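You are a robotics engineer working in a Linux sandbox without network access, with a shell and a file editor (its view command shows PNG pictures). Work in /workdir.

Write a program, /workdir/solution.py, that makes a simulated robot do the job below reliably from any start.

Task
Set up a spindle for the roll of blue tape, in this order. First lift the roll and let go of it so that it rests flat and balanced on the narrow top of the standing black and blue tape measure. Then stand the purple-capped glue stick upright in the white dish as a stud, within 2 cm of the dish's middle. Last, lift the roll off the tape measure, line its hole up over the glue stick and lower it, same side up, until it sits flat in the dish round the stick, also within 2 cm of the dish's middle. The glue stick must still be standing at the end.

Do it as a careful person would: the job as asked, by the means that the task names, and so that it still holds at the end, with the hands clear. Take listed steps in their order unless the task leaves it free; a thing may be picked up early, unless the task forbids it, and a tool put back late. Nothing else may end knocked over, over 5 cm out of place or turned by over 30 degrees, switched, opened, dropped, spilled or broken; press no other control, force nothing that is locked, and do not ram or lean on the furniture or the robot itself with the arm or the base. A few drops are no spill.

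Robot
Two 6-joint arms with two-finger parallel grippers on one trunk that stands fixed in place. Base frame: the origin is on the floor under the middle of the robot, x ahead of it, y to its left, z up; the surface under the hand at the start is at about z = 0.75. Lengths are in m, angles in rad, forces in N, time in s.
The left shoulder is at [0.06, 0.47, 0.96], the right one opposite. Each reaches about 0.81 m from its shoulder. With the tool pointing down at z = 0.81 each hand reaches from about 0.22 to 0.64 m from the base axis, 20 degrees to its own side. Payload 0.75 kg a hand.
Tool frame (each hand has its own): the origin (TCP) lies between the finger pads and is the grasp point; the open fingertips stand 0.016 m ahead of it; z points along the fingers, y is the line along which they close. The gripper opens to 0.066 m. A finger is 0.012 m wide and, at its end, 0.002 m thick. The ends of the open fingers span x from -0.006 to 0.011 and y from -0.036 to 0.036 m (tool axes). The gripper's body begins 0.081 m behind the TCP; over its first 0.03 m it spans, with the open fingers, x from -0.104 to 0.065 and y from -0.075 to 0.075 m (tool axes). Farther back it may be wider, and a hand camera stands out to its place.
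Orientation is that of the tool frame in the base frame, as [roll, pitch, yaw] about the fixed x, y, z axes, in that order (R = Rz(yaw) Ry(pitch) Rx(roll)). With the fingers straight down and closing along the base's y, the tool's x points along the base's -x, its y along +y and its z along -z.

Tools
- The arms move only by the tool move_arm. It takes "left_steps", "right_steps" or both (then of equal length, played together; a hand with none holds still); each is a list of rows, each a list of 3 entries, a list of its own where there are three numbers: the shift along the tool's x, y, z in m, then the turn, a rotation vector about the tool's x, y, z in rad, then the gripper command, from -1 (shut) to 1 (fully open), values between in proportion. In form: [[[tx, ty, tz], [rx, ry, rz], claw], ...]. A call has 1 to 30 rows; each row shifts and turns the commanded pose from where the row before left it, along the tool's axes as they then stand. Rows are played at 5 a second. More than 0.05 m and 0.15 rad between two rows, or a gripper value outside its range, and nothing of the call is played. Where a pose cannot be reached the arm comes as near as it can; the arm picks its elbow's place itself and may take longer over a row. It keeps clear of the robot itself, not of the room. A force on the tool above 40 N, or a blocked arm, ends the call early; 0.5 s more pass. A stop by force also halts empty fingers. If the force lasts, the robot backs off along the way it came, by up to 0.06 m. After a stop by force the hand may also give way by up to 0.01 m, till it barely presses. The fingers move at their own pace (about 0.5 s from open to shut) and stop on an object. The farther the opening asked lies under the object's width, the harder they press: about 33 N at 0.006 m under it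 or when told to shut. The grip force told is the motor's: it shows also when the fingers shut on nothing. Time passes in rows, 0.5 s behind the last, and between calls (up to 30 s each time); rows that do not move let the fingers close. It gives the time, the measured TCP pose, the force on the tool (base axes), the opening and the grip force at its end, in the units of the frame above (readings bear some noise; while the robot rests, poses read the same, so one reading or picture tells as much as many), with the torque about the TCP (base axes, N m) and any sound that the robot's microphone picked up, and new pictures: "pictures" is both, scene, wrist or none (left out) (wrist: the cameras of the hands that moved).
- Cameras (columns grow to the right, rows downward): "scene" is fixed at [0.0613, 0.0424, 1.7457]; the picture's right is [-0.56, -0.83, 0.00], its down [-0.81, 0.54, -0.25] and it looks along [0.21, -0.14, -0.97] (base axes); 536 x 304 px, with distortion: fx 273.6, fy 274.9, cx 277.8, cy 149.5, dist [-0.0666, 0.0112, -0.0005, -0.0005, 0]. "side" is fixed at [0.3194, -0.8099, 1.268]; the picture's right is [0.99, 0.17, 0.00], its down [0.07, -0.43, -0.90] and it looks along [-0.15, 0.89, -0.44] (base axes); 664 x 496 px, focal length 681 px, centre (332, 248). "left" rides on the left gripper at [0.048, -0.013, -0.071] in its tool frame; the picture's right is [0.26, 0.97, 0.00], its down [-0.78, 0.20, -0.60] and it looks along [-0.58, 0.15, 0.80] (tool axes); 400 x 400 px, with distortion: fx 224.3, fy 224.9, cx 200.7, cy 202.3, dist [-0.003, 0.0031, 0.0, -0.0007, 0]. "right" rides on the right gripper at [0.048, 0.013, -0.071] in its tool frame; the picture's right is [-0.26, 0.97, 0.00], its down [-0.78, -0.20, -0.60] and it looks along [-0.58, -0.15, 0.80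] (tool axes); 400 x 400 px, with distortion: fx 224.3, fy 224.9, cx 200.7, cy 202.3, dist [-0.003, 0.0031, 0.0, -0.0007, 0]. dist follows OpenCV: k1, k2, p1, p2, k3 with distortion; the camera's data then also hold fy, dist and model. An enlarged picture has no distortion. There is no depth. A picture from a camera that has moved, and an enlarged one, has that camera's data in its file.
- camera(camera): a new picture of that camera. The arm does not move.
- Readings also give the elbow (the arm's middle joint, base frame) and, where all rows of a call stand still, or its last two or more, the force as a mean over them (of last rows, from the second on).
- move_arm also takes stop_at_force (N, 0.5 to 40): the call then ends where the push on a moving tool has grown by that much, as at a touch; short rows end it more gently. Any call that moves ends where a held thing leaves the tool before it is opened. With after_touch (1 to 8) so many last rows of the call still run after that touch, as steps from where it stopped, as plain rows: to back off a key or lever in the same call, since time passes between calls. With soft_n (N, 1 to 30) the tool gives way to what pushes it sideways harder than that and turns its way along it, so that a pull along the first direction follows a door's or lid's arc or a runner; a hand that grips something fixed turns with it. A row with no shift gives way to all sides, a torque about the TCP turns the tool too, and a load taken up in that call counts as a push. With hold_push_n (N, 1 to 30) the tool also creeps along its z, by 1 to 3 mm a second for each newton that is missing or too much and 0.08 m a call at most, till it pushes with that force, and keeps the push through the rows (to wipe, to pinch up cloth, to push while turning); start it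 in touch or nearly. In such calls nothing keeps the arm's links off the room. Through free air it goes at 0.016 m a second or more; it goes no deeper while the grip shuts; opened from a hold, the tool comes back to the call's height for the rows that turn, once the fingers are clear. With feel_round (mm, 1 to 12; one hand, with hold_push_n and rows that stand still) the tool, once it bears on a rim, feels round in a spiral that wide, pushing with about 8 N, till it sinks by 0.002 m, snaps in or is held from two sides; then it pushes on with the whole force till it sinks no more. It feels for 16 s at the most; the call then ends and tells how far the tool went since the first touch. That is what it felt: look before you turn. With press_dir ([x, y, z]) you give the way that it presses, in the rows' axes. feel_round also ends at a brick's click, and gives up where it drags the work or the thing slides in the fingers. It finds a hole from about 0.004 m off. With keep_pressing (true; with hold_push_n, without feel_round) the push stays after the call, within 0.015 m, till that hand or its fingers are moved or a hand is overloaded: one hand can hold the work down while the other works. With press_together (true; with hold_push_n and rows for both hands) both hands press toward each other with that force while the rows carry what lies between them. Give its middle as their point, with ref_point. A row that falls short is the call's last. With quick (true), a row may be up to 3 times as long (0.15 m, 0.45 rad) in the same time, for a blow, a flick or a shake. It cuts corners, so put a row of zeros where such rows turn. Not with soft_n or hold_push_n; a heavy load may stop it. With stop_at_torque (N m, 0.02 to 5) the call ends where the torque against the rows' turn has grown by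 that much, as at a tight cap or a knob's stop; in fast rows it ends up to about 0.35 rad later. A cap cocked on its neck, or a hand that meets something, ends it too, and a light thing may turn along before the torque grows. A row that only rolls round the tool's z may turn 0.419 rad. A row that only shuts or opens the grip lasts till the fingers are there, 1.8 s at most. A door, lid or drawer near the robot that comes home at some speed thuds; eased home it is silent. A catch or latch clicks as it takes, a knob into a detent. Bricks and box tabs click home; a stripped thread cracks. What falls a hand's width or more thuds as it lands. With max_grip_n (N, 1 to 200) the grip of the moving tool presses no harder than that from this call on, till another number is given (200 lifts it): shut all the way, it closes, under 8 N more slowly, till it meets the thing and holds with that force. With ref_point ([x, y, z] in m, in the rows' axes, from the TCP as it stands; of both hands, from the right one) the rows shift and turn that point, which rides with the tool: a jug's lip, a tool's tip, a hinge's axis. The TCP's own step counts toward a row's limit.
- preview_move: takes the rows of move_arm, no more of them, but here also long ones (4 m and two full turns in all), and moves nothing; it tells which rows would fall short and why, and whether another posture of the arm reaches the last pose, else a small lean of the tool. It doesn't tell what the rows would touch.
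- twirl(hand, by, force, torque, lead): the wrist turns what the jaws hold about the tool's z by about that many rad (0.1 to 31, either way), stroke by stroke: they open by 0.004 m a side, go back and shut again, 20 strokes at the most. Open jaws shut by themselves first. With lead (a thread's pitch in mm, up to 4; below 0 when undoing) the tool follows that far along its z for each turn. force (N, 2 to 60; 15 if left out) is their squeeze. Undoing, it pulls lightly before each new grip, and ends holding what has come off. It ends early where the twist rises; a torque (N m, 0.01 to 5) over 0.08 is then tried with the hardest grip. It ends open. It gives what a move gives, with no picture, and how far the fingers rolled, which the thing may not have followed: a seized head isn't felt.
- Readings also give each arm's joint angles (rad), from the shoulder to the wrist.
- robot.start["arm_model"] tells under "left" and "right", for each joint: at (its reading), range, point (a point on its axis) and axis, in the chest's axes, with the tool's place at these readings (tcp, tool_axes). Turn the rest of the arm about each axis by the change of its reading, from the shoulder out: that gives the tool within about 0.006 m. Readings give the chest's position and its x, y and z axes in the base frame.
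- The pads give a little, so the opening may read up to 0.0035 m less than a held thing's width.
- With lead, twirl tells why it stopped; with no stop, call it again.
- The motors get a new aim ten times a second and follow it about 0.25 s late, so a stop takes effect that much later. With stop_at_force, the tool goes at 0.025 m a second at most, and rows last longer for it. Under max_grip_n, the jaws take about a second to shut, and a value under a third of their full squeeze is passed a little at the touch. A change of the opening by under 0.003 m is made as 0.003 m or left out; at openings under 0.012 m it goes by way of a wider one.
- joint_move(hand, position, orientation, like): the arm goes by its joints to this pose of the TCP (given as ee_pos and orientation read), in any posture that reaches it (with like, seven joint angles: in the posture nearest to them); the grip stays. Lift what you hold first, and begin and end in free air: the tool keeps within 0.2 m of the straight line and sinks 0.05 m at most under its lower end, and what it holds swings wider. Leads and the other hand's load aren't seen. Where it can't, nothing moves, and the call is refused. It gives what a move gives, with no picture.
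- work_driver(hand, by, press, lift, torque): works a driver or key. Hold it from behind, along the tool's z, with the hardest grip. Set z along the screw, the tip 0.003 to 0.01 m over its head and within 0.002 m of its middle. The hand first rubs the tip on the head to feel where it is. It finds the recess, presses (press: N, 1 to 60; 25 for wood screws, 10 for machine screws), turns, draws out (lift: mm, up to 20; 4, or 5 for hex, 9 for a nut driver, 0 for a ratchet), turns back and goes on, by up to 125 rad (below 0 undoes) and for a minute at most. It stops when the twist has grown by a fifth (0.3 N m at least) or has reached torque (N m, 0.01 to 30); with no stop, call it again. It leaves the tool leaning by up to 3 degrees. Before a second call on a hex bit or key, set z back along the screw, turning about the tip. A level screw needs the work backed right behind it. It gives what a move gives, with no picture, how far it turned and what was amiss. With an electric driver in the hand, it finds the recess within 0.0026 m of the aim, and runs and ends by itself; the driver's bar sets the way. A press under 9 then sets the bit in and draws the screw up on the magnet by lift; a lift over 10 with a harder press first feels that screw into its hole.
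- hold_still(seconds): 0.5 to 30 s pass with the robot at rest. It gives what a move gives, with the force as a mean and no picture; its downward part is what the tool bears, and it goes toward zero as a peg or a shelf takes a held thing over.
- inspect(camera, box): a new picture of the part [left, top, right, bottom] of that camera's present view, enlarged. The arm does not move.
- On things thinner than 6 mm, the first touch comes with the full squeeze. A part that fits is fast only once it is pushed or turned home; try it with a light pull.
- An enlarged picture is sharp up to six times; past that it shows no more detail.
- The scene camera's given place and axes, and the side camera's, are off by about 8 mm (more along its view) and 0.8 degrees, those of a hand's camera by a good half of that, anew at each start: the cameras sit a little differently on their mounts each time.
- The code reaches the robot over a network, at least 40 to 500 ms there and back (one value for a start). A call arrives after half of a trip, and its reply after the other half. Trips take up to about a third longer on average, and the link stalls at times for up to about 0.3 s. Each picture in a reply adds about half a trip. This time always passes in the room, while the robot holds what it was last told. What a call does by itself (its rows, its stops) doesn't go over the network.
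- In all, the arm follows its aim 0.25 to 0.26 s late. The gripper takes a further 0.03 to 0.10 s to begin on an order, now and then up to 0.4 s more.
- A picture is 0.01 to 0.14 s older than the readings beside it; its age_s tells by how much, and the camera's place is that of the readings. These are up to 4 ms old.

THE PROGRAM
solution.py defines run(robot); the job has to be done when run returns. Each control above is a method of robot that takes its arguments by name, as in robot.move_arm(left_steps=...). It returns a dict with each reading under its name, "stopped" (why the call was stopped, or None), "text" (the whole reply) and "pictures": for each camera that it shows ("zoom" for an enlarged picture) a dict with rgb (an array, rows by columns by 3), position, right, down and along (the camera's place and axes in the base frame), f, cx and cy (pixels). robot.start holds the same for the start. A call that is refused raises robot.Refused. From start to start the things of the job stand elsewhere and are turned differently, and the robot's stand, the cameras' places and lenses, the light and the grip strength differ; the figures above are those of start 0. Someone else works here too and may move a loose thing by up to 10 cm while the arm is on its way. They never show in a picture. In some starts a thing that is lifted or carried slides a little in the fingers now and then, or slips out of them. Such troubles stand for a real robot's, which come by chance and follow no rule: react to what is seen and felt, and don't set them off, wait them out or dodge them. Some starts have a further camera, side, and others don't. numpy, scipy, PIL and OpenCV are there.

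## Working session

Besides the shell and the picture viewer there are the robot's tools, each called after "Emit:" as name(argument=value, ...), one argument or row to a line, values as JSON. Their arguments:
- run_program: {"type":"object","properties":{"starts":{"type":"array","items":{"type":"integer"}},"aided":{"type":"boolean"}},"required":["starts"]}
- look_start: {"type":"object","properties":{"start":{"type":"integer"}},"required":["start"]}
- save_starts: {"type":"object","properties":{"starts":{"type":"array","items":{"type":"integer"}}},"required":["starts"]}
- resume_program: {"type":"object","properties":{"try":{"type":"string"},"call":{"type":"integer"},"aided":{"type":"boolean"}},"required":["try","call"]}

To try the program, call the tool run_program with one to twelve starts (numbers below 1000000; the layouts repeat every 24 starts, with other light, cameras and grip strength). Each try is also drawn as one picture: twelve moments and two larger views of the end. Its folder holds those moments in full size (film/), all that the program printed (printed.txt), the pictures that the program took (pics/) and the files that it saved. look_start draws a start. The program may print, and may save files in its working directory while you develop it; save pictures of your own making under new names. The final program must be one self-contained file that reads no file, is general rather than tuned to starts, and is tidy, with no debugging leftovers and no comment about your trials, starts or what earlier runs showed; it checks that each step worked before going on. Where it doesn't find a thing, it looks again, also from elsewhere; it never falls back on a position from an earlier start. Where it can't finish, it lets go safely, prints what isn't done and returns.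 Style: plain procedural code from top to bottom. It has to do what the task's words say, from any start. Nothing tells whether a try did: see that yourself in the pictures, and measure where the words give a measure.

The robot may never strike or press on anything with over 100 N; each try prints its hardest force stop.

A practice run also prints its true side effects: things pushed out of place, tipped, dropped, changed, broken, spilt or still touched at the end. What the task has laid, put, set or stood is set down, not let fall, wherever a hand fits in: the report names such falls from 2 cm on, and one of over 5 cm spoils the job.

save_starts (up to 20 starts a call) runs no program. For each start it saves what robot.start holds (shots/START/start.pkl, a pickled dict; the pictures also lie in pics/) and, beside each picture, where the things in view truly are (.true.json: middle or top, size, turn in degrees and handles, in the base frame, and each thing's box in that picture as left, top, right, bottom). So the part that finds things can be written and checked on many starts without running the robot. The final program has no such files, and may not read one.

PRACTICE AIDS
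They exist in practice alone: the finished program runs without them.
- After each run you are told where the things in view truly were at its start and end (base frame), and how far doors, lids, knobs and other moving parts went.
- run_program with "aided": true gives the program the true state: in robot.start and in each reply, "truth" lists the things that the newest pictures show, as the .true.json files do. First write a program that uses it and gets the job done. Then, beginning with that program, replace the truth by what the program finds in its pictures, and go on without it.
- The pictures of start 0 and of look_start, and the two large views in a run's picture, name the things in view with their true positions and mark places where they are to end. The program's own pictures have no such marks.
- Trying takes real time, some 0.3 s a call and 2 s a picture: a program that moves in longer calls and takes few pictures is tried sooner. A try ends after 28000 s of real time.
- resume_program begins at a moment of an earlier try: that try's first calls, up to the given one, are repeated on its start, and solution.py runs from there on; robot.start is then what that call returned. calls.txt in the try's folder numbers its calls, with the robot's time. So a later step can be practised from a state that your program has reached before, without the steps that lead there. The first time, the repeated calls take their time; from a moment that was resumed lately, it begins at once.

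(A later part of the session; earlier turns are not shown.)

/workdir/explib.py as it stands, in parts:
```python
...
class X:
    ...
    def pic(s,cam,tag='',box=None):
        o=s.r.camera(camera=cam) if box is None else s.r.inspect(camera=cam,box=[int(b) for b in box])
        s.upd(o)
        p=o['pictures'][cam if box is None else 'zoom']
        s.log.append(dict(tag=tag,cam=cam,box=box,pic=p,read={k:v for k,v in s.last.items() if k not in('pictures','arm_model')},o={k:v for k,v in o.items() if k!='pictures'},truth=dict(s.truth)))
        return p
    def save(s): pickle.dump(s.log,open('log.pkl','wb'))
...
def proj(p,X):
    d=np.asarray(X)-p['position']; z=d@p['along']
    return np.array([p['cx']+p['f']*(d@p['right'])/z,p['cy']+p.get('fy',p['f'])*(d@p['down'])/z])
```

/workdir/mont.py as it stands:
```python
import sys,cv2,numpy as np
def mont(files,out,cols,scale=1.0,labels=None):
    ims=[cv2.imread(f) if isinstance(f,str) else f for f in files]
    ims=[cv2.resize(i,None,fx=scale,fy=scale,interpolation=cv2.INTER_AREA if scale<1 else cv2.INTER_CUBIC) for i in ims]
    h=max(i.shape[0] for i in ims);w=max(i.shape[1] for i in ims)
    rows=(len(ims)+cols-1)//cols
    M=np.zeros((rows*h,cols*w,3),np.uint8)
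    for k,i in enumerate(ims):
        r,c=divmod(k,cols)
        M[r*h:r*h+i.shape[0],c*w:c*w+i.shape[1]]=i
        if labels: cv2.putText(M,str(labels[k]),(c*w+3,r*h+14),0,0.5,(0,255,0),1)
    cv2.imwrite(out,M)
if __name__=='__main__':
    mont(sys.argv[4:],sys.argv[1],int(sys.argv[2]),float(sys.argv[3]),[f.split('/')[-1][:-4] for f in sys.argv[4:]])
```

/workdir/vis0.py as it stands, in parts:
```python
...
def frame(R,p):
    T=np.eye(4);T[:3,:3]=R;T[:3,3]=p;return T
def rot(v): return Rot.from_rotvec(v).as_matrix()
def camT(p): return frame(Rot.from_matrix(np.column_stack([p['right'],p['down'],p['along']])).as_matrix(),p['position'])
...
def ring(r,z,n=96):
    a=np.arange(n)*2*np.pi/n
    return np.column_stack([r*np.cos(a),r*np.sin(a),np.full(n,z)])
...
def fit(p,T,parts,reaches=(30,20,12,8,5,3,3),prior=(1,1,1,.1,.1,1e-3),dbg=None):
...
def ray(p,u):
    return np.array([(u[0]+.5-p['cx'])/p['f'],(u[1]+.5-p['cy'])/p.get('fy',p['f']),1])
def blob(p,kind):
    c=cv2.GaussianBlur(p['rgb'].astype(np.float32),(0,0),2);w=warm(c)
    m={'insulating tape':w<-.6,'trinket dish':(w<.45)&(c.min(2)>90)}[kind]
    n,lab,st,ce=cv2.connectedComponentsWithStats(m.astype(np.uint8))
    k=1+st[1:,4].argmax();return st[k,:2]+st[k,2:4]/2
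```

Emit:
run_program(
  starts=[0,4,5,7,9,24],
  aided=true,
)

```text
start 0: the program ran to its end; ended at 85 s after 119 calls; force stops 0; side effects: none; picture: runs/005_start0/film.png
truly, at the start (base frame, m): insulating tape middle [0.335, 0.004, 0.759], turned -46.0 degrees; tape measure middle [0.316, 0.229, 0.783], turned -155.0 degrees; glue stick middle [0.28, -0.277, 0.798], turned 60.0 degrees; trinket dish middle [0.346, -0.149, 0.762], turned -112.0 degrees; spool of fishing line middle [0.365, -0.361, 0.76], turned -90.0 degrees; scale hook middle [0.531, -0.083, 0.757], turned to -0.1 degrees (shut -100.0, open 100.0); scale ring middle [0.557, -0.084, 0.764], turned to 15.1 degrees (shut -100.0, open 100.0); load stem middle [0.568, -0.084, 0.764], slid to -0.0 (shut -0.001, open 0.006); treble hook middle [0.608, 0.096, 0.757], turned 175.0 degrees; battery lid middle [0.6, -0.085, 0.778], turned to -0.0 degrees (shut 0.0, open 120.0); shad lure middle [0.634, 0.131, 0.757], turned -99.0 degrees; scale power button middle [0.648, -0.068, 0.78], slid to -0.0 (shut 0.0, open 0.002); fish scale middle [0.655, -0.085, 0.764], turned -91.0 degrees; small link pack middle [0.667, 0.065, 0.754], turned -77.0 degrees; mouse pad middle [0.709, -0.245, 0.751], turned -91.0 degrees; link pack lid middle [0.703, 0.071, 0.76], turned to -0.0 degrees (shut 0.0, open 170.0)
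truly, at the end (base frame, m): insulating tape middle [0.338, 0.091, 0.759], turned -46.0 degrees; tape measure middle [0.316, 0.229, 0.783], turned -155.0 degrees; glue stick middle [0.28, -0.277, 0.798], turned 60.0 degrees; trinket dish middle [0.346, -0.149, 0.762], turned -112.0 degrees; spool of fishing line middle [0.365, -0.361, 0.76], turned -90.0 degrees; laptop charger middle [0.275, 0.74, 0.8], turned -90.0 degrees; lamp plug middle [0.275, 0.835, 0.786], turned -90.0 degrees; charging cord middle [0.61, 0.465, 0.755]
truly, parts that move: scale hook turns from -100 (shut) to 100 (open) degrees: -0.1 at the start, -0.1 to -0.1 on the way, -0.1 at the end; scale ring turns from -100 (shut) to 100 (open) degrees: 15.1 at the start, 15.1 to 15.1 on the way, 15.1 at the end; load stem slides from -1 (shut) to 6 (open) mm: -0 at the start, -0 to -0 on the way, -0 at the end; battery lid turns from 0 (shut) to 120 (open) degrees: -0 at the start, -0 to -0 on the way, -0 at the end; scale power button slides from 0 (shut) to 2 (open) mm: -0 at the start, -0 to -0 on the way, -0 at the end; link pack lid turns from 0 (shut) to 170 (open) degrees: -0 at the start, -0 to -0 on the way, -0 at the end; scale unit button slides from 0 (shut) to 2 (open) mm: -0 at the start, -0 to -0 on the way, -0 at the end; battery lid catch turns from 0 (shut) to 30 (open) degrees: -0 at the start, -0 to -0 on the way, -0 at the end

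start 4: the program ran to its end; ended at 113 s after 116 calls; force stops 0; side effects: none; picture: runs/005_start4/film.png
truly, at the start (base frame, m): insulating tape middle [0.301, -0.076, 0.759], turned -176.0 degrees; tape measure middle [0.284, 0.107, 0.783], turned 169.0 degrees; glue stick middle [0.426, -0.405, 0.798], turned 132.0 degrees; trinket dish middle [0.304, -0.401, 0.762], turned -80.0 degrees; scale hook middle [0.531, -0.083, 0.757], turned to -0.1 degrees (shut -100.0, open 100.0); battery lid middle [0.6, -0.084, 0.778], turned to -0.0 degrees (shut 0.0, open 120.0); spool of fishing line middle [0.365, -0.588, 0.76], turned -90.0 degrees; treble hook middle [0.608, 0.096, 0.757], turned 175.0 degrees; scale power button middle [0.649, -0.067, 0.78], slid to -0.0 (shut 0.0, open 0.002); scale zero button middle [0.648, -0.085, 0.78], slid to -0.0 (shut 0.0, open 0.002); scale unit button middle [0.648, -0.102, 0.78], slid to -0.0 (shut 0.0, open 0.002); treble hook middle [0.6, 0.146, 0.757], turned 170.0 degrees; fish scale middle [0.655, -0.085, 0.764], turned -91.0 degrees; shad lure middle [0.634, 0.131, 0.757], turned -99.0 degrees
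truly, at the end (base frame, m): insulating tape middle [0.358, -0.149, 0.759], turned -177.0 degrees; tape measure middle [0.284, 0.107, 0.783], turned 169.0 degrees; glue stick middle [0.426, -0.405, 0.798], turned 132.0 degrees; trinket dish middle [0.304, -0.401, 0.762], turned -80.0 degrees; spool of fishing line middle [0.365, -0.588, 0.76], turned -90.0 degrees
truly, parts that move: scale hook turns from -100 (shut) to 100 (open) degrees: -0.1 at the start, -0.1 to -0.1 on the way, -0.1 at the end; battery lid turns from 0 (shut) to 120 (open) degrees: -0 at the start, -0 to -0 on the way, -0 at the end; scale power button slides from 0 (shut) to 2 (open) mm: -0 at the start, -0 to -0 on the way, -0 at the end; scale zero button slides from 0 (shut) to 2 (open) mm: -0 at the start, -0 to -0 on the way, -0 at the end; scale unit button slides from 0 (shut) to 2 (open) mm: -0 at the start, -0 to -0 on the way, -0 at the end; battery lid catch turns from 0 (shut) to 30 (open) degrees: -0 at the start, -0 to -0 on the way, -0 at the end; link pack lid turns from 0 (shut) to 170 (open) degrees: -0 at the start, -0 to -0 on the way, -0 at the end; scale ring turns from -100 (shut) to 100 (open) degrees: 15.1 at the start, 15.1 to 15.1 on the way, 15.1 at the end

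start 5: the program ran to its end; ended at 102 s after 105 calls; force stops 0; side effects: none; picture: runs/005_start5/film.png
truly, at the start (base frame, m): insulating tape middle [0.269, 0.173, 0.759], turned 25.0 degrees; tape measure middle [0.438, 0.336, 0.783], turned -135.0 degrees; glue stick middle [0.253, -0.149, 0.798], turned -53.0 degrees; trinket dish middle [0.458, 0.089, 0.762], turned 63.0 degrees; scale hook middle [0.531, 0.017, 0.757], turned to -0.1 degrees (shut -100.0, open 100.0); battery lid catch middle [0.586, 0.001, 0.778], turned to -0.0 degrees (shut 0.0, open 30.0); battery lid middle [0.6, 0.015, 0.778], turned to -0.0 degrees (shut 0.0, open 120.0); spool of fishing line middle [0.365, -0.322, 0.76], turned -90.0 degrees; scale unit button middle [0.648, -0.003, 0.78], slid to -0.0 (shut 0.0, open 0.002); scale zero button middle [0.648, 0.015, 0.78], slid to -0.0 (shut 0.0, open 0.002); scale power button middle [0.649, 0.032, 0.78], slid to -0.0 (shut 0.0, open 0.002); treble hook middle [0.6, 0.246, 0.757], turned 170.0 degrees; fish scale middle [0.655, 0.015, 0.764], turned -91.0 degrees; treble hook middle [0.608, 0.196, 0.757], turned 175.0 degrees; shad lure middle [0.634, 0.231, 0.757], turned -99.0 degrees; charging cord middle [0.61, 0.565, 0.755]
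truly, at the end (base frame, m): insulating tape middle [0.269, 0.173, 0.759], turned 25.0 degrees; tape measure middle [0.438, 0.336, 0.783], turned -135.0 degrees; glue stick middle [0.253, -0.149, 0.798], turned -53.0 degrees; trinket dish middle [0.458, 0.089, 0.762], turned 63.0 degrees; spool of fishing line middle [0.365, -0.322, 0.76], turned -90.0 degrees; charging cord middle [0.61, 0.565, 0.755]
truly, parts that move: scale hook turns from -100 (shut) to 100 (open) degrees: -0.1 at the start, -0.1 to -0.1 on the way, -0.1 at the end; battery lid catch turns from 0 (shut) to 30 (open) degrees: -0 at the start, -0 to -0 on the way, -0 at the end; battery lid turns from 0 (shut) to 120 (open) degrees: -0 at the start, -0 to -0 on the way, -0 at the end; scale unit button slides from 0 (shut) to 2 (open) mm: -0 at the start, -0 to -0 on the way, -0 at the end; scale zero button slides from 0 (shut) to 2 (open) mm: -0 at the start, -0 to -0 on the way, -0 at the end; scale power button slides from 0 (shut) to 2 (open) mm: -0 at the start, -0 to -0 on the way, -0 at the end; scale ring turns from -100 (shut) to 100 (open) degrees: 15.1 at the start, 15.1 to 15.1 on the way, 15.1 at the end; load stem slides from -1 (shut) to 6 (open) mm: -0 at the start, -0 to -0 on the way, -0 at the end

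start 7: the program ran to its end; ended at 81 s after 100 calls; force stops 0; side effects: none; picture: runs/005_start7/film.png
truly, at the start (base frame, m): insulating tape middle [0.383, 0.086, 0.759], turned -173.0 degrees; tape measure middle [0.461, 0.07, 0.783], turned 89.0 degrees; glue stick middle [0.342, -0.377, 0.798], turned 18.0 degrees; trinket dish middle [0.382, -0.187, 0.762], turned 13.0 degrees; spool of fishing line middle [0.365, -0.447, 0.76], turned -90.0 degrees; scale hook middle [0.531, -0.033, 0.757], turned to -0.1 degrees (shut -100.0, open 100.0); scale ring middle [0.557, -0.034, 0.764], turned to 15.1 degrees (shut -100.0, open 100.0); load stem middle [0.568, -0.034, 0.764], slid to -0.0 (shut -0.001, open 0.006); battery lid middle [0.6, -0.034, 0.778], turned to -0.0 degrees (shut 0.0, open 120.0); treble hook middle [0.608, 0.146, 0.757], turned 175.0 degrees; scale power button middle [0.649, -0.017, 0.78], slid to -0.0 (shut 0.0, open 0.002); scale zero button middle [0.648, -0.035, 0.78], slid to -0.0 (shut 0.0, open 0.002); scale unit button middle [0.648, -0.052, 0.78], slid to -0.0 (shut 0.0, open 0.002); treble hook middle [0.6, 0.196, 0.757], turned 170.0 degrees; fish scale middle [0.655, -0.035, 0.764], turned -91.0 degrees; shad lure middle [0.634, 0.181, 0.757], turned -99.0 degrees
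truly, at the end (base frame, m): insulating tape middle [0.383, 0.086, 0.759], turned -173.0 degrees; tape measure middle [0.461, 0.07, 0.783], turned 89.0 degrees; glue stick middle [0.342, -0.377, 0.798], turned 18.0 degrees; trinket dish middle [0.382, -0.187, 0.762], turned 13.0 degrees; spool of fishing line middle [0.365, -0.447, 0.76], turned -90.0 degrees; laptop charger middle [0.275, 0.79, 0.8], turned -90.0 degrees; charging cord middle [0.61, 0.515, 0.755]
truly, parts that move: scale hook turns from -100 (shut) to 100 (open) degrees: -0.1 at the start, -0.1 to -0.1 on the way, -0.1 at the end; scale ring turns from -100 (shut) to 100 (open) degrees: 15.1 at the start, 15.1 to 15.1 on the way, 15.1 at the end; load stem slides from -1 (shut) to 6 (open) mm: -0 at the start, -0 to -0 on the way, -0 at the end; battery lid turns from 0 (shut) to 120 (open) degrees: -0 at the start, -0 to -0 on the way, -0 at the end; scale power button slides from 0 (shut) to 2 (open) mm: -0 at the start, -0 to -0 on the way, -0 at the end; scale zero button slides from 0 (shut) to 2 (open) mm: -0 at the start, -0 to -0 on the way, -0 at the end; scale unit button slides from 0 (shut) to 2 (open) mm: -0 at the start, -0 to -0 on the way, -0 at the end; battery lid catch turns from 0 (shut) to 30 (open) degrees: -0 at the start, -0 to -0 on the way, -0 at the end

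start 9: the program ran to its end; ended at 78 s after 113 calls; force stops 0; side effects: none; picture: runs/005_start9/film.png
truly, at the start (base frame, m): insulating tape middle [0.276, 0.187, 0.759], turned 152.0 degrees; tape measure middle [0.224, 0.345, 0.783], turned 62.0 degrees; glue stick middle [0.444, -0.096, 0.798], turned 5.0 degrees; trinket dish middle [0.293, -0.012, 0.762], turned -55.0 degrees; battery lid catch middle [0.413, 0.344, 0.778], turned to -0.0 degrees (shut 0.0, open 30.0); battery lid middle [0.413, 0.365, 0.778], turned to -0.0 degrees (shut 0.0, open 120.0); load stem middle [0.39, 0.342, 0.764], slid to -0.0 (shut -0.001, open 0.006); scale unit button middle [0.46, 0.386, 0.78], slid to -0.0 (shut 0.0, open 0.002); scale ring middle [0.383, 0.335, 0.764], turned to 15.1 degrees (shut -100.0, open 100.0); scale zero button middle [0.448, 0.398, 0.78], slid to -0.0 (shut 0.0, open 0.002); scale power button middle [0.436, 0.411, 0.78], slid to -0.0 (shut 0.0, open 0.002); scale hook middle [0.363, 0.316, 0.757], turned to -0.1 degrees (shut -100.0, open 100.0); fish scale middle [0.452, 0.403, 0.764], turned -46.0 degrees; computer mouse middle [0.601, 0.357, 0.771], turned -35.0 degrees; scroll wheel middle [0.615, 0.377, 0.774], turned to 0.0 degrees (shut 0.0, open 360.0); mouse pad middle [0.604, 0.329, 0.751], turned -45.0 degrees
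truly, at the end (base frame, m): insulating tape middle [0.276, 0.187, 0.759], turned 152.0 degrees; tape measure middle [0.224, 0.345, 0.783], turned 62.0 degrees; glue stick middle [0.444, -0.096, 0.798], turned 5.0 degrees; trinket dish middle [0.293, -0.012, 0.762], turned -55.0 degrees; treble hook middle [0.291, 0.498, 0.757], turned -140.0 degrees; shad lure middle [0.285, 0.541, 0.757], turned -54.0 degrees; treble hook middle [0.25, 0.528, 0.757], turned -145.0 degrees; link pack lid middle [0.376, 0.547, 0.76], turned to -0.0 degrees (shut 0.0, open 170.0); small link pack middle [0.355, 0.518, 0.754], turned -32.0 degrees; scale power button middle [0.436, 0.411, 0.78], slid to -0.0 (shut 0.0, open 0.002); battery lid middle [0.413, 0.365, 0.778], turned to -0.0 degrees (shut 0.0, open 120.0); scale zero button middle [0.448, 0.398, 0.78], slid to -0.0 (shut 0.0, open 0.002); scale unit button middle [0.46, 0.386, 0.78], slid to -0.0 (shut 0.0, open 0.002); perch lure middle [0.286, 0.663, 0.757], turned -36.0 degrees; fish scale middle [0.452, 0.403, 0.764], turned -46.0 degrees; scale hook middle [0.363, 0.316, 0.757], turned to -0.1 degrees (shut -100.0, open 100.0)
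truly, parts that move: battery lid catch turns from 0 (shut) to 30 (open) degrees: -0 at the start, -0 to -0 on the way, -0 at the end; battery lid turns from 0 (shut) to 120 (open) degrees: -0 at the start, -0 to -0 on the way, -0 at the end; load stem slides from -1 (shut) to 6 (open) mm: -0 at the start, -0 to -0 on the way, -0 at the end; scale unit button slides from 0 (shut) to 2 (open) mm: -0 at the start, -0 to -0 on the way, -0 at the end; scale ring turns from -100 (shut) to 100 (open) degrees: 15.1 at the start, 15.1 to 15.1 on the way, 15.1 at the end; scale zero button slides from 0 (shut) to 2 (open) mm: -0 at the start, -0 to -0 on the way, -0 at the end; scale power button slides from 0 (shut) to 2 (open) mm: -0 at the start, -0 to -0 on the way, -0 at the end; scale hook turns from -100 (shut) to 100 (open) degrees: -0.1 at the start, -0.1 to -0.1 on the way, -0.1 at the end

start 24: the program ran to its end; ended at 124 s after 119 calls; force stops 0; side effects: none; picture: runs/005_start24/film.png
truly, at the start (base frame, m): insulating tape middle [0.335, 0.004, 0.759], turned -45.0 degrees; tape measure middle [0.316, 0.229, 0.783], turned -155.0 degrees; glue stick middle [0.28, -0.277, 0.798], turned 60.0 degrees; trinket dish middle [0.346, -0.149, 0.762], turned -112.0 degrees; spool of fishing line middle [0.365, -0.361, 0.76], turned -90.0 degrees; scale hook middle [0.531, -0.083, 0.757], turned to -0.1 degrees (shut -100.0, open 100.0); battery lid middle [0.6, -0.084, 0.778], turned to -0.0 degrees (shut 0.0, open 120.0); scale power button middle [0.649, -0.067, 0.78], slid to -0.0 (shut 0.0, open 0.002); fish scale middle [0.655, -0.085, 0.764], turned -91.0 degrees; mouse pad middle [0.709, -0.244, 0.751], turned -90.0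 degrees; computer mouse middle [0.728, -0.223, 0.771], turned -80.0 degrees; shad lure middle [0.634, 0.131, 0.757], turned -99.0 degrees; small link pack middle [0.667, 0.066, 0.754], turned -77.0 degrees; link pack lid middle [0.703, 0.071, 0.76], turned to -0.0 degrees (shut 0.0, open 170.0)
truly, at the end (base frame, m): insulating tape middle [0.335, 0.004, 0.759], turned -45.0 degrees; tape measure middle [0.316, 0.229, 0.783], turned -155.0 degrees; glue stick middle [0.28, -0.277, 0.798], turned 60.0 degrees; trinket dish middle [0.346, -0.149, 0.762], turned -112.0 degrees; spool of fishing line middle [0.365, -0.361, 0.76], turned -90.0 degrees; charging cord middle [0.61, 0.465, 0.755]; large firm cushion middle [0.696, 0.644, 0.8], turned -90.0 degrees
truly, parts that move: scale hook turns from -100 (shut) to 100 (open) degrees: -0.1 at the start, -0.1 to -0.1 on the way, -0.1 at the end; battery lid turns from 0 (shut) to 120 (open) degrees: -0 at the start, -0 to -0 on the way, -0 at the end; scale power button slides from 0 (shut) to 2 (open) mm: -0 at the start, -0 to -0 on the way, -0 at the end; link pack lid turns from 0 (shut) to 170 (open) degrees: -0 at the start, -0 to -0 on the way, -0 at the end; scale ring turns from -100 (shut) to 100 (open) degrees: 15.1 at the start, 15.1 to 15.1 on the way, 15.1 at the end; load stem slides from -1 (shut) to 6 (open) mm: -0 at the start, -0 to -0 on the way, -0 at the end; battery lid catch turns from 0 (shut) to 30 (open) degrees: -0 at the start, -0 to -0 on the way, -0 at the end; scale zero button slides from 0 (shut) to 2 (open) mm: -0 at the start, -0 to -0 on the way, -0 at the end
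```

```bash
cd /workdir; cat > an4.py <<'E'
from vis0 import *
import pickle
from mont import mont
dbg=[];F=[]
for s in (0,4,5,7,9,24):
  L=pickle.load(open(f'runs/005_start{s}/log.pkl','rb'))
  F+=[l['pic']['rgb'][...,::-1] for l in L if l['tag']=='fingers'][0:4:3]
  for l in L:
    if l['box'] is None or l['tag'] not in('insulating tape','trinket dish') or l['cam']=='scene': continue
    p=l['pic'];C=camT(p);th=l['truth'][l['tag']]
    c=np.array(th['centre']);T=np.linalg.inv(C)@frame(np.eye(3),c)
    T[:3,3]=ray(p,blob(p,l['tag']))*T[2,3]
    if l['tag']=='insulating tape':
        c[2]=.7595
        parts=[(np.r_[ring(.031,.0095),ring(.031,-.0095)],1),(ring(.0184,.0095),-1)]
    else: parts=[(np.r_[ring(.055,.011),ring(.033,-.012)],1)]
    try: T,r,I=fit(p,T,parts,dbg=dbg)
    except Exception as e: print('fail');continue
    W=C@T;h=l['cam']
    tcp=np.array(l['read'][h+'_ee_pos']);Rt=Rot.from_euler('xyz',l['read'][h+'_orientation']).as_matrix()
    E=np.cross(W[:3,2],[0,0,1])
    terr=c-rot(E)@(W[:3,3]-tcp)-tcp
    head=np.arctan2(-Rt[0,1],Rt[1,1]);H=rot([0,0,head])
    print(s,h[0],l['tag'][:4],'q',np.array(l['read'][h+'_joint angles'])[[0,1,3,5]].round(2),'tcp err rtz',(H.T@terr*1e3).round(1),'E rt',np.degrees(H.T@E)[:2].round(2),'dist',np.linalg.norm(T[:3,3]).round(3),*[(float(np.median(r[I==j]).round(2)),float(np.median(abs(r[I==j])).round(2)),int((I==j).sum())) for j in range(len(parts))])
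mont(F,'v/a.png',4,1)
E
python3 an4.py
```

```text
0 l insu q [1.03 0.66 1.01 1.45] tcp err rtz [11.4 11.   3.9] E rt [-6.16  6.96] dist 0.252 (0.07, 0.4, 120) (-0.88, 2.2, 95)
0 l insu q [1.03 0.74 1.15 1.24] tcp err rtz [1.8 5.7 7.3] E rt [-5.63  6.49] dist 0.178 (0.03, 0.35, 120) (-0.64, 1.93, 94)
0 l insu q [1.03 0.79 1.19 1.15] tcp err rtz [-13.3   9.7   1.8] E rt [-9.53 -8.33] dist 0.121 (2.08, 2.17, 39) (-0.46, 0.66, 84)
0 l insu q [1.04 0.3  1.7  0.69] tcp err rtz [-19.5  25.1 -41.8] E rt [-2.29  0.8 ] dist 0.178 (0.15, 2.78, 3) (0.25, 1.64, 13)
0 l insu q [1.04 0.46 1.72 0.49] tcp err rtz [ -9.4  30.8 -44.9] E rt [-0.07 -0.72] dist 0.093 (-0.04, 0.04, 3) (0.07, 0.96, 9)
0 l insu q [1.04 0.56 1.72 0.4 ] tcp err rtz [ -9.4  32.5 -28.9] E rt [-2.7  -1.98] dist 0.067 (0.04, 1.59, 4) (-0.19, 2.5, 17)
0 r insu q [1.04 0.7  0.97 1.47] tcp err rtz [-24.3   3.5  63.6] E rt [-2.2  -1.81] dist 0.338 (0.04, 2.14, 12) (-0.42, 0.85, 34)
0 r insu q [1.04 0.77 1.1  1.26] tcp err rtz [ -0.5  19.6 129.5] E rt [-6.14 17.58] dist 0.314 (-0.32, 1.68, 62) (-0.48, 1.42, 42)
0 r insu q [1.04 0.83 1.13 1.18] tcp err rtz [-2.3 18.6 20.7] E rt [-1.93  5.48] dist 0.189 (-0.08, 1.02, 29) (-0.1, 2.32, 28)
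0 r insu q [1.05 0.34 1.66 0.7 ] tcp err rtz [ 5.   2.2 15.4] E rt [-0.53  3.75] dist 0.285 (-0.12, 0.67, 85) (0.21, 1.11, 115)
0 r insu q [1.04 0.49 1.69 0.51] tcp err rtz [-112.7  -28.6   31.4] E rt [ 10.82 -12.05] dist 0.331 (0.17, 0.62, 87) (-0.43, 0.46, 68)
0 r insu q [1.04 0.59 1.69 0.42] tcp err rtz [ 41.2  16.  -30.8] E rt [  7.05 -17.25] dist 0.142 (0.38, 2.27, 56) (-0.05, 0.47, 65)
0 r trin q [0.84 0.27 1.66 1.2 ] tcp err rtz [-2.4 -5.8  5.8] E rt [1.3  0.07] dist 0.25 (-0.01, 0.26, 120)
0 r trin q [0.84 0.43 1.78 0.92] tcp err rtz [-3.4  0.5  3.6] E rt [ 0.15 -0.1 ] dist 0.152 (-0.03, 0.24, 112)
0 r trin q [ 0.84 -0.03  2.14  0.58] tcp err rtz [-2.4 -2.   4.7] E rt [0.82 0.5 ] dist 0.241 (-0.0, 0.06, 80)
0 r trin q [0.84 0.24 2.19 0.24] tcp err rtz [-5.3  2.4  1.5] E rt [ 0.49 -0.75] dist 0.147 (0.09, 0.45, 120)
4 l insu q [1.16 0.49 1.44 0.75] tcp err rtz [16.   2.9  1.8] E rt [-3.16  4.29] dist 0.22 (-0.02, 0.42, 105) (-0.08, 2.28, 89)
4 l insu q [1.16 0.65 1.45 0.59] tcp err rtz [6.7 5.9 8.5] E rt [-3.58  3.76] dist 0.218 (0.3, 0.68, 89) (-0.84, 0.84, 110)
4 l insu q [1.16 0.74 1.43 0.52] tcp err rtz [2.  5.1 3.4] E rt [-2.14  1.19] dist 0.196 (0.36, 0.54, 120) (-1.08, 1.12, 120)Traceback (most recent call last):
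  File "/workdir/an4.py", line 12, in <module>
    T[:3,3]=ray(p,blob(p,l['tag']))*T[2,3]
                  ~~~~^^^^^^^^^^^^
  File "/workdir/vis0.py", line 68, in blob
    k=1+st[1:,4].argmax();return st[k,:2]+st[k,2:4]/2
        ~~~~~~~~~~~~~~~^^
ValueError: attempt to get argmax of an empty sequence
```

View /workdir/v/a.png

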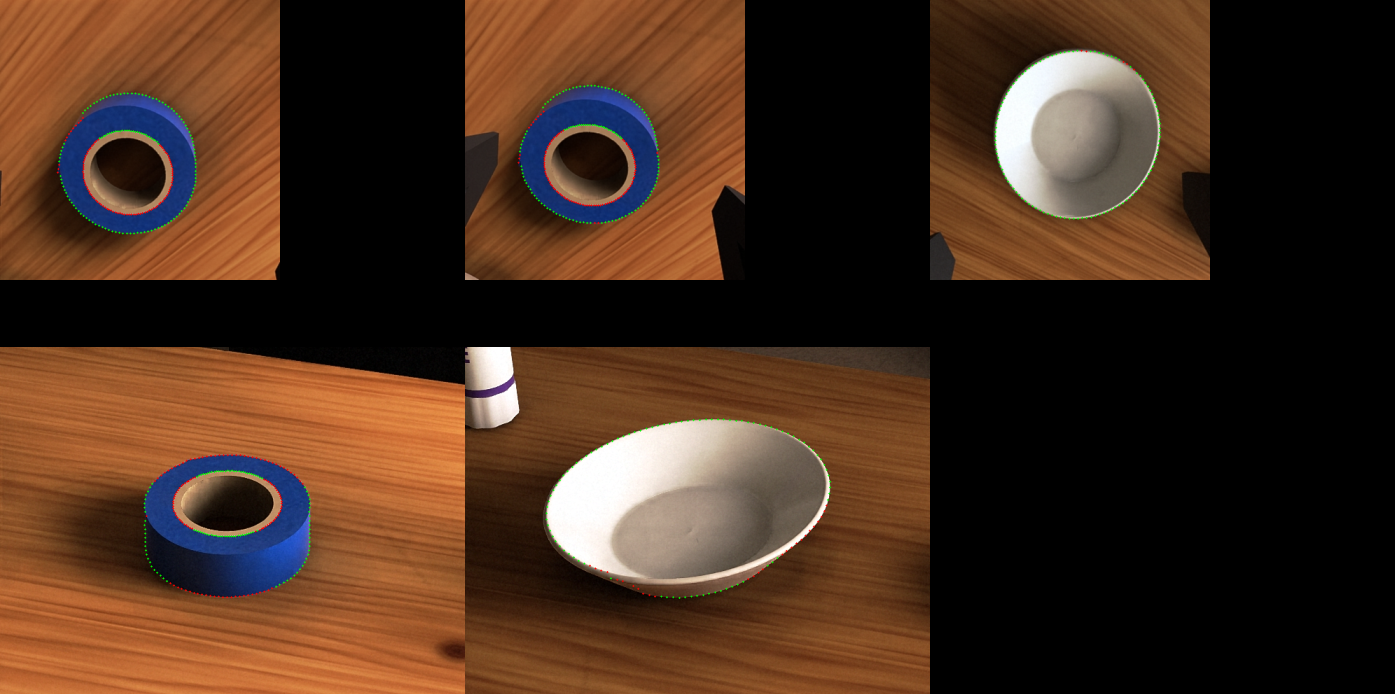

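```bash
cd /workdir; sed -i 's/for s in (0,4,5,7,9,24)/for s in (5,7,9,24)/' an4.py; sed -i "s#^mont(F.*#mont(F,'v/a.png',4,1); mont(dbg[:40:2],'v/b.png',5,0.7)#" an4.py; python3 an4.py
```

```text
5 l insu q [0.96 0.07 1.95 1.12] tcp err rtz [59.4 25.6 -7.2] E rt [-6.29 19.26] dist 0.244 (0.23, 1.0, 120) (-2.31, 2.7, 101)
5 l insu q [0.96 0.23 2.05 0.85] tcp err rtz [12.4  9.4  0.2] E rt [-2.45  4.89] dist 0.162 (0.01, 0.65, 120) (0.21, 1.18, 103)
5 l insu q [0.96 0.32 2.06 0.74] tcp err rtz [8.3 6.4 1.6] E rt [-1.62  4.5 ] dist 0.127 (-0.08, 0.76, 120) (0.13, 1.08, 100)
5 l insu q [ 0.96 -0.23  2.37  0.54] tcp err rtz [17.7  6.1  4. ] E rt [0.29 4.08] dist 0.231 (-0.13, 0.53, 83) (0.19, 1.62, 102)
5 l insu q [0.96 0.03 2.43 0.22] tcp err rtz [9.4 2.8 5.5] E rt [0.7  3.93] dist 0.158 (0.06, 0.98, 120) (-1.07, 2.11, 110)
5 l insu q [0.96 0.18 2.44 0.06] tcp err rtz [7.3 4.3 3.3] E rt [-2.12  5.08] dist 0.123 (0.48, 1.16, 120) (-1.22, 2.25, 120)
5 l trin q [0.76 0.7  0.93 1.5 ] tcp err rtz [ 2.8 12.7  2.7] E rt [-1.92 -0.91] dist 0.246 (-0.01, 0.17, 120)
5 l trin q [0.76 0.8  1.09 1.24] tcp err rtz [3.2 5.7 1.4] E rt [-0.44 -0.58] dist 0.148 (0.02, 0.14, 110)
5 l trin q [0.76 0.35 1.64 0.71] tcp err rtz [0.8 2.6 4.7] E rt [ 1.14 -0.69] dist 0.23 (-0.01, 0.14, 77)
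5 l trin q [0.76 0.55 1.67 0.48] tcp err rtz [2.  2.7 3.1] E rt [ 0.64 -0.21] dist 0.14 (0.0, 0.17, 103)
7 l insu q [0.86 0.5  1.29 1.33] tcp err rtz [ 26.5  22.5 -13.9] E rt [-8.25  8.08] dist 0.233 (0.02, 0.55, 120) (0.26, 1.32, 96)
7 l insu q [0.87 0.6  1.4  1.11] tcp err rtz [ 9.7  4.5 -9. ] E rt [-3.    4.76] dist 0.155 (-0.01, 0.47, 120) (0.02, 1.28, 91)
7 l insu q [0.87 0.67 1.43 1.02] tcp err rtz [ 5.5  1.7 -7.9] E rt [-1.7  4.4] dist 0.12 (-0.09, 0.73, 120) (-0.07, 1.49, 83)
7 l insu q [0.87 0.19 1.87 0.63] tcp err rtz [18.3  2.2 -5.6] E rt [0.19 3.82] dist 0.223 (0.01, 0.5, 94) (-0.38, 2.09, 94)
7 l insu q [0.87 0.37 1.9  0.4 ] tcp err rtz [11.9  0.9 -4.5] E rt [0.66 4.53] dist 0.151 (0.4, 1.18, 120) (-3.07, 3.7, 110)
7 l insu q [0.87 0.47 1.9  0.3 ] tcp err rtz [ 8.7 -0.7 -5.5] E rt [2.58 5.44] dist 0.118 (0.78, 1.38, 120) (-1.25, 1.77, 111)
7 r insu q [1.04 0.65 1.12 0.91] tcp err rtz [13.8 -2.7  7.6] E rt [2.17 4.08] dist 0.235 (-0.26, 0.72, 97) (0.9, 1.71, 119)
7 r insu q [1.04 0.78 1.15 0.75] tcp err rtz [ 4.7 -4.2  9.2] E rt [2.12 3.39] dist 0.165 (-0.54, 1.21, 120) (0.22, 1.25, 117)
7 r insu q [1.04 0.87 1.14 0.69] tcp err rtz [-0.5 -2.1  7.7] E rt [-1.43  0.67] dist 0.129 (-0.59, 1.46, 120) (0.15, 0.69, 120)
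7 r trin q [0.71 0.27 1.66 1.2 ] tcp err rtz [-9.1 -3.1  3.1] E rt [ 3.91 -3.24] dist 0.247 (-0.01, 0.25, 120)
7 r trin q [0.72 0.43 1.78 0.92] tcp err rtz [-4.3 -2.3  2.4] E rt [ 3.14 -2.35] dist 0.15 (-0.02, 0.21, 113)
7 r trin q [ 0.72 -0.03  2.15  0.56] tcp err rtz [-5.8 -6.9  3.8] E rt [ 2.91 -1.57] dist 0.239 (-0.02, 0.1, 78)
7 r trin q [0.72 0.24 2.2  0.24] tcp err rtz [-4.9 -9.2  2.5] E rt [ 2.54 -1.92] dist 0.145 (0.03, 0.45, 106)
9 l insu q [0.92 0.05 1.98 1.1 ] tcp err rtz [49.6 13.8 -2.5] E rt [-6.05 13.92] dist 0.242 (0.02, 0.4, 120) (0.56, 2.1, 91)
9 l insu q [0.92 0.2  2.08 0.84] tcp err rtz [16.7 -4.3  3.1] E rt [-0.16  4.87] dist 0.165 (0.06, 0.26, 120) (-0.26, 2.45, 88)
9 l insu q [0.92 0.3  2.11 0.72] tcp err rtz [11.9 -5.   4.4] E rt [-0.47  4.22] dist 0.129 (-0.04, 0.51, 120) (0.05, 2.09, 88)
9 l insu q [ 0.92 -0.26  2.4   0.54] tcp err rtz [20.5 -7.7  8.4] E rt [2.06 3.62] dist 0.235 (-0.06, 0.38, 82) (0.02, 2.49, 89)
9 l insu q [0.92 0.   2.47 0.21] tcp err rtz [ 18.4 -10.3   5. ] E rt [3.06 6.  ] dist 0.158 (0.67, 0.91, 102) (-0.82, 2.0, 117)
9 l insu q [0.92 0.17 2.47 0.05] tcp err rtz [ 11.1 -10.8   5.9] E rt [3.9  4.38] dist 0.124 (0.96, 1.36, 119) (-0.95, 1.72, 120)
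9 l trin q [1.12 0.65 1.04 1.44] tcp err rtz [  2.7 -12.2   6.2] E rt [ 2.75 -2.61] dist 0.246 (0.01, 0.13, 120)
9 l trin q [1.12 0.75 1.21 1.18] tcp err rtz [ 6.1 -7.4  4.9] E rt [ 1.39 -1.62] dist 0.148 (-0.01, 0.14, 111)
9 l trin q [1.12 0.3  1.72 0.69] tcp err rtz [  6.7 -10.9   9.7] E rt [ 2.92 -0.64] dist 0.234 (-0.02, 0.12, 72)
9 l trin q [1.12 0.5  1.75 0.44] tcp err rtz [ 5.8 -8.9  7.6] E rt [ 2.15 -0.98] dist 0.143 (0.01, 0.12, 94)
9 r trin q [1.1  0.55 1.2  1.38] tcp err rtz [12.7  1.5 10.8] E rt [1.36 6.14] dist 0.259 (-0.01, 0.18, 119)
9 r trin q [1.1  0.66 1.35 1.12] tcp err rtz [ 2.4 -1.1  8.4] E rt [1.68 4.05] dist 0.16 (0.01, 0.16, 111)
9 r trin q [1.1  0.22 1.8  0.66] tcp err rtz [ 0.1 -4.5  8.9] E rt [1.83 2.98] dist 0.245 (-0.01, 0.14, 81)
9 r trin q [1.1  0.44 1.83 0.4 ] tcp err rtz [-0.5 -4.4  6.3] E rt [0.91 3.08] dist 0.149 (-0.02, 0.09, 94)
24 l insu q [1.03 0.65 1.03 1.44] tcp err rtz [ 9.3 12.9  2.6] E rt [-4.07  7.87] dist 0.25 (0.03, 0.3, 120) (-0.91, 2.09, 95)
24 l insu q [1.03 0.73 1.16 1.24] tcp err rtz [-0.7 11.1  5.1] E rt [-4.48  7.11] dist 0.176 (-0.02, 0.35, 120) (-0.34, 1.57, 93)
24 l insu q [1.03 0.8  1.18 1.16] tcp err rtz [-4.9  8.1  6.2] E rt [-3.    6.72] dist 0.139 (-0.05, 0.58, 120) (-0.85, 1.96, 94)
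24 l insu q [1.04 0.31 1.7  0.69] tcp err rtz [ 4.8 11.5  3. ] E rt [-2.    6.76] dist 0.236 (0.07, 0.73, 120) (-1.56, 2.6, 102)
24 l insu q [1.04 0.47 1.72 0.49] tcp err rtz [ 1.4 13.2 -0.4] E rt [-3.16  8.5 ] dist 0.163 (0.69, 0.97, 113) (-1.33, 2.26, 120)
24 l insu q [1.03 0.56 1.72 0.4 ] tcp err rtz [-6.   9.3  1.6] E rt [0.16 6.9 ] dist 0.132 (1.05, 1.49, 120) (-0.97, 1.74, 119)
24 r insu q [1.04 0.69 0.96 1.48] tcp err rtz [ 60.4 -11.3 -10.1] E rt [ 3.05 21.22] dist 0.243 (0.17, 0.59, 120) (-0.42, 1.24, 113)
24 r insu q [1.04 0.76 1.12 1.25] tcp err rtz [11.6  0.4 -1.6] E rt [-1.04  6.47] dist 0.166 (-0.19, 0.65, 120) (0.39, 1.15, 113)
24 r insu q [1.04 0.82 1.14 1.17] tcp err rtz [14.3  2.4 -1.8] E rt [-2.8  18.43] dist 0.129 (1.36, 2.27, 95) (-0.96, 1.99, 118)
24 r insu q [1.05 0.33 1.67 0.7 ] tcp err rtz [17.9  0.2  2. ] E rt [-0.3   5.52] dist 0.229 (-0.25, 0.74, 112) (0.9, 1.46, 112)
24 r insu q [1.05 0.48 1.7  0.5 ] tcp err rtz [8.5 1.4 1.3] E rt [-0.11  4.11] dist 0.16 (-0.38, 1.0, 120) (0.57, 1.1, 112)
24 r insu q [1.05 0.58 1.7  0.42] tcp err rtz [ 6.3  1.3 -0.3] E rt [1.01 5.46] dist 0.125 (0.69, 1.38, 120) (-1.14, 1.76, 112)
24 r trin q [0.84 0.27 1.65 1.2 ] tcp err rtz [ 1.1 -8.8  0.3] E rt [1.72 0.74] dist 0.244 (-0.03, 0.24, 120)
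24 r trin q [0.84 0.44 1.77 0.92] tcp err rtz [ 0.1 -2.1 -1.2] E rt [0.68 0.69] dist 0.146 (-0.03, 0.24, 114)
24 r trin q [ 0.84 -0.03  2.14  0.57] tcp err rtz [ 2.4 -4.5  1.1] E rt [0.99 1.03] dist 0.237 (-0.01, 0.07, 77)
24 r trin q [0.84 0.24 2.19 0.24] tcp err rtz [ 0.1  0.3 -1.9] E rt [0.66 0.31] dist 0.141 (0.04, 0.41, 120)
```

View /workdir/v/a.png

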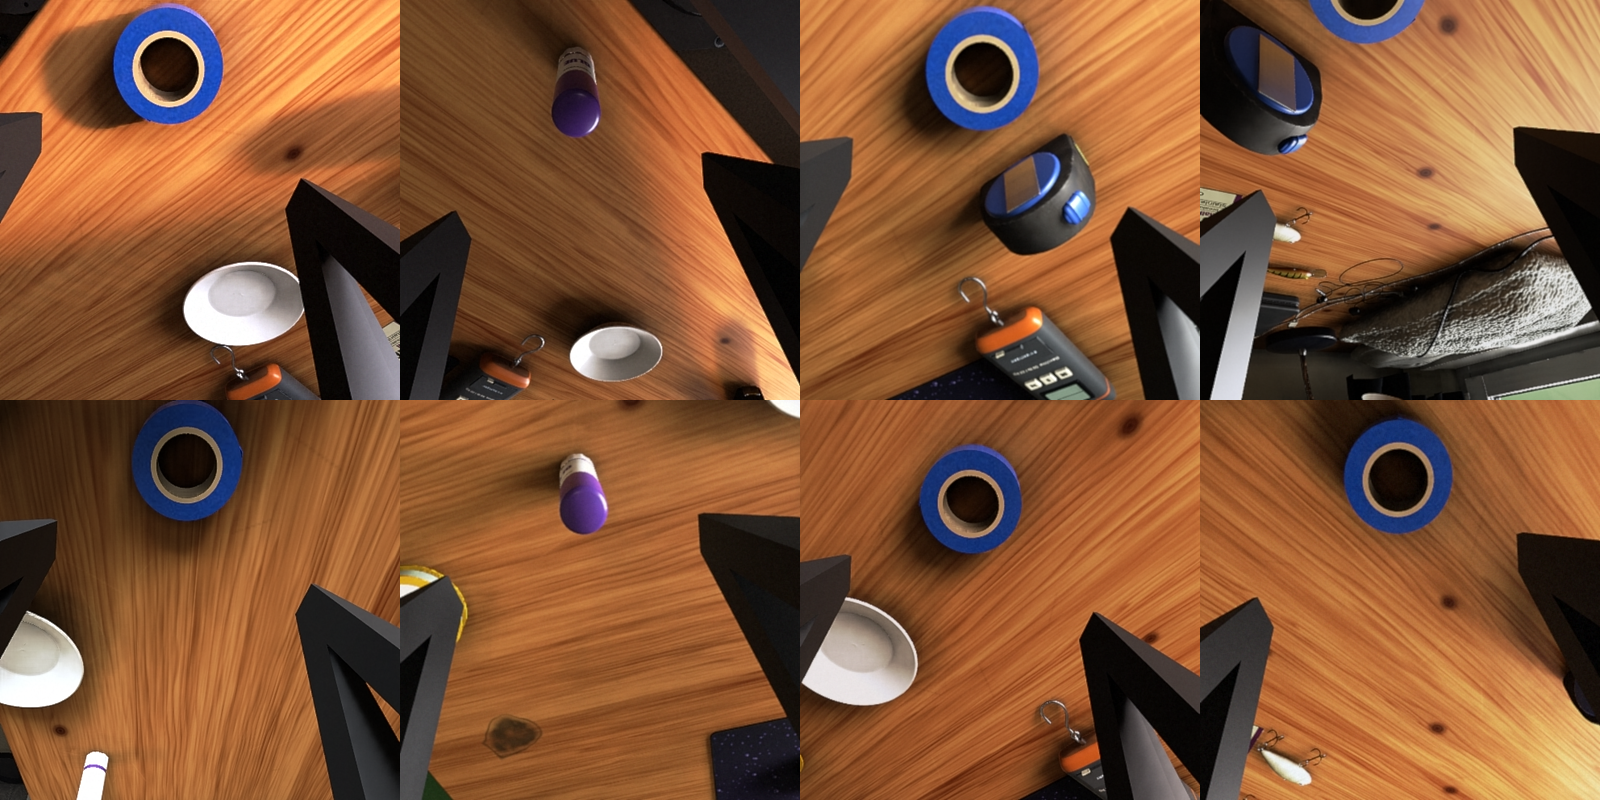

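View /workdir/v/b.png

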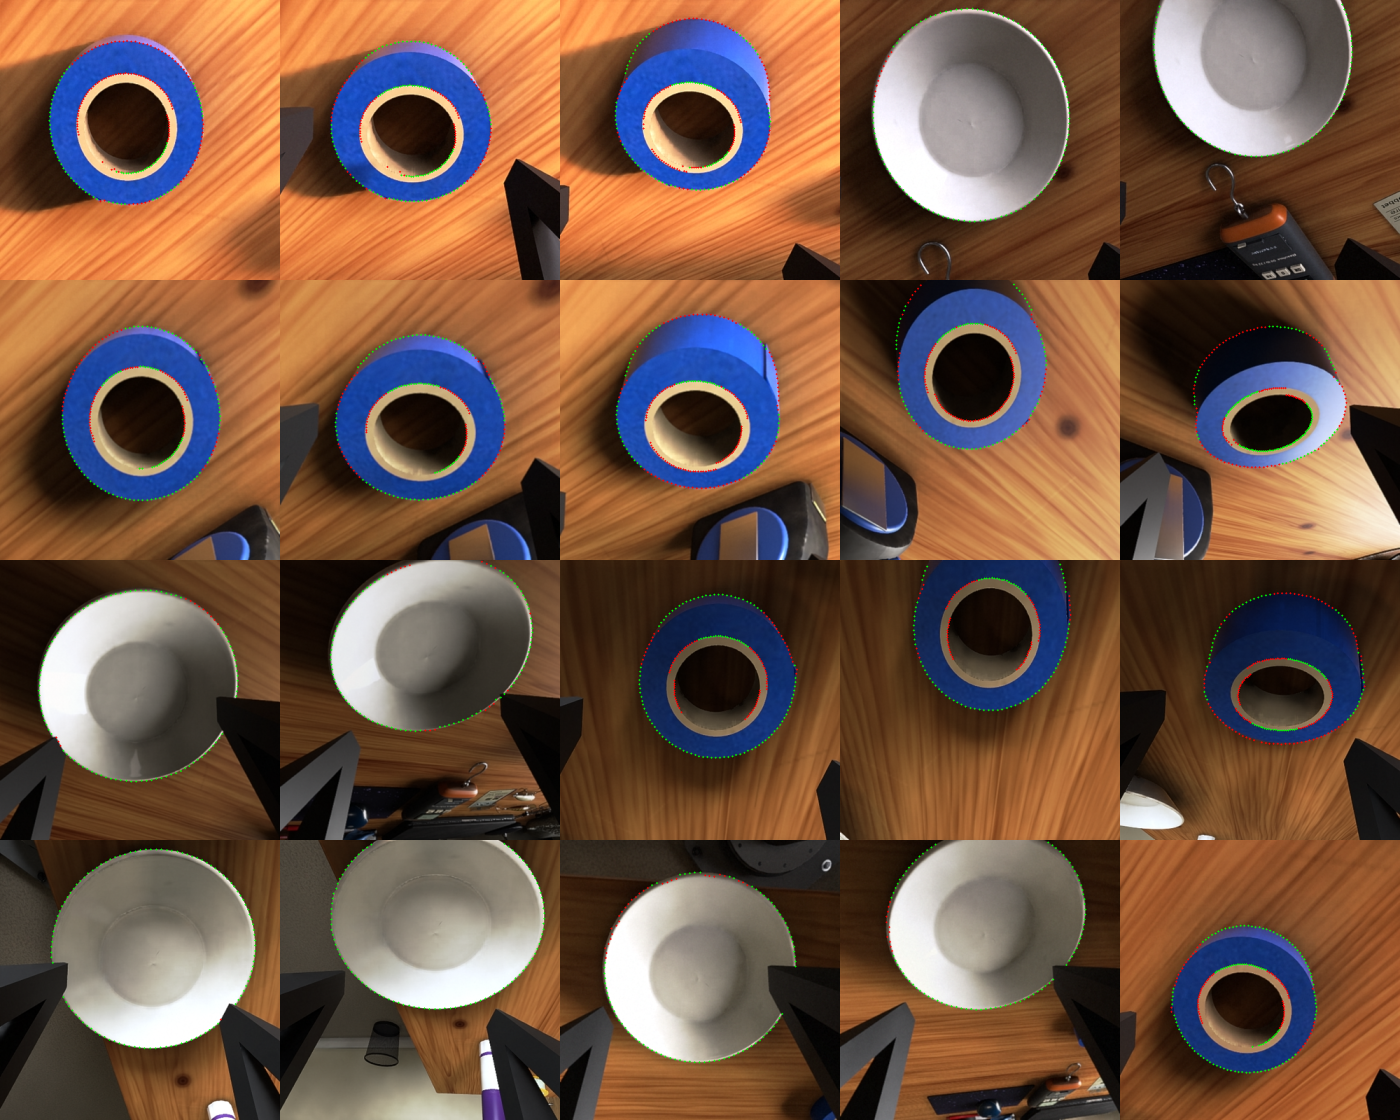

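```bash
cd /workdir; python3 - <<'E'
import json,numpy as np
R=[]
for s in range(40):
    t=[x for x in json.load(open(f'shots/{s}/pics/000_side.true.json'))['things'] if x['name']=='tape measure']
    if not t or 'box' not in t[0]: continue
    t=t[0];c=json.load(open(f'shots/{s}/pics/000_side.json'))
    d=np.array(c['position'])-t['centre'];a=np.degrees(np.arctan2(d[1],d[0]))-t['yaw']
    R.append((round(abs(np.cos(np.radians(a))),2),s,round((a+180)%360-180),round(np.degrees(np.arcsin(d[2]/np.linalg.norm(d)))),round(np.linalg.norm(d),2),t['box']))
for r in sorted(R)[:8]+sorted(R)[-4:]: print(*r)
E
cat > exp4.py <<'E'
def run(robot):
    x=X(robot)
    pc=x.pic('side','all')
    for n in ['tape measure','glue stick','trinket dish','insulating tape']:
        u=proj(pc,x.truth[n]['centre']); u=np.clip(u,[74,55],[664-74,496-55])
        x.pic('side',n,[u[0]-74,u[1]-55,u[0]+74,u[1]+55])
    x.save()
E
cat explib.py exp4.py > solution.py
```

```text
0.0 38 90 26 0.95 [364, 350, 418, 404]
0.01 26 -91 29 0.55 [285, 401, 380, 496]
0.03 23 88 38 0.6 [275, 407, 360, 492]
0.05 21 -87 39 0.68 [222, 393, 300, 470]
0.1 29 85 19 1.29 [498, 275, 541, 316]
0.11 11 96 27 0.96 [430, 233, 484, 286]
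0.12 36 83 30 0.85 [527, 317, 593, 379]
0.13 30 -97 20 0.87 [505, 298, 569, 359]
0.99 7 -173 20 0.94 [519, 271, 555, 334]
0.99 18 174 35 0.94 [305, 370, 336, 435]
1.0 22 -3 35 0.81 [453, 345, 487, 410]
1.0 28 176 28 1.27 [449, 293, 473, 340]
```

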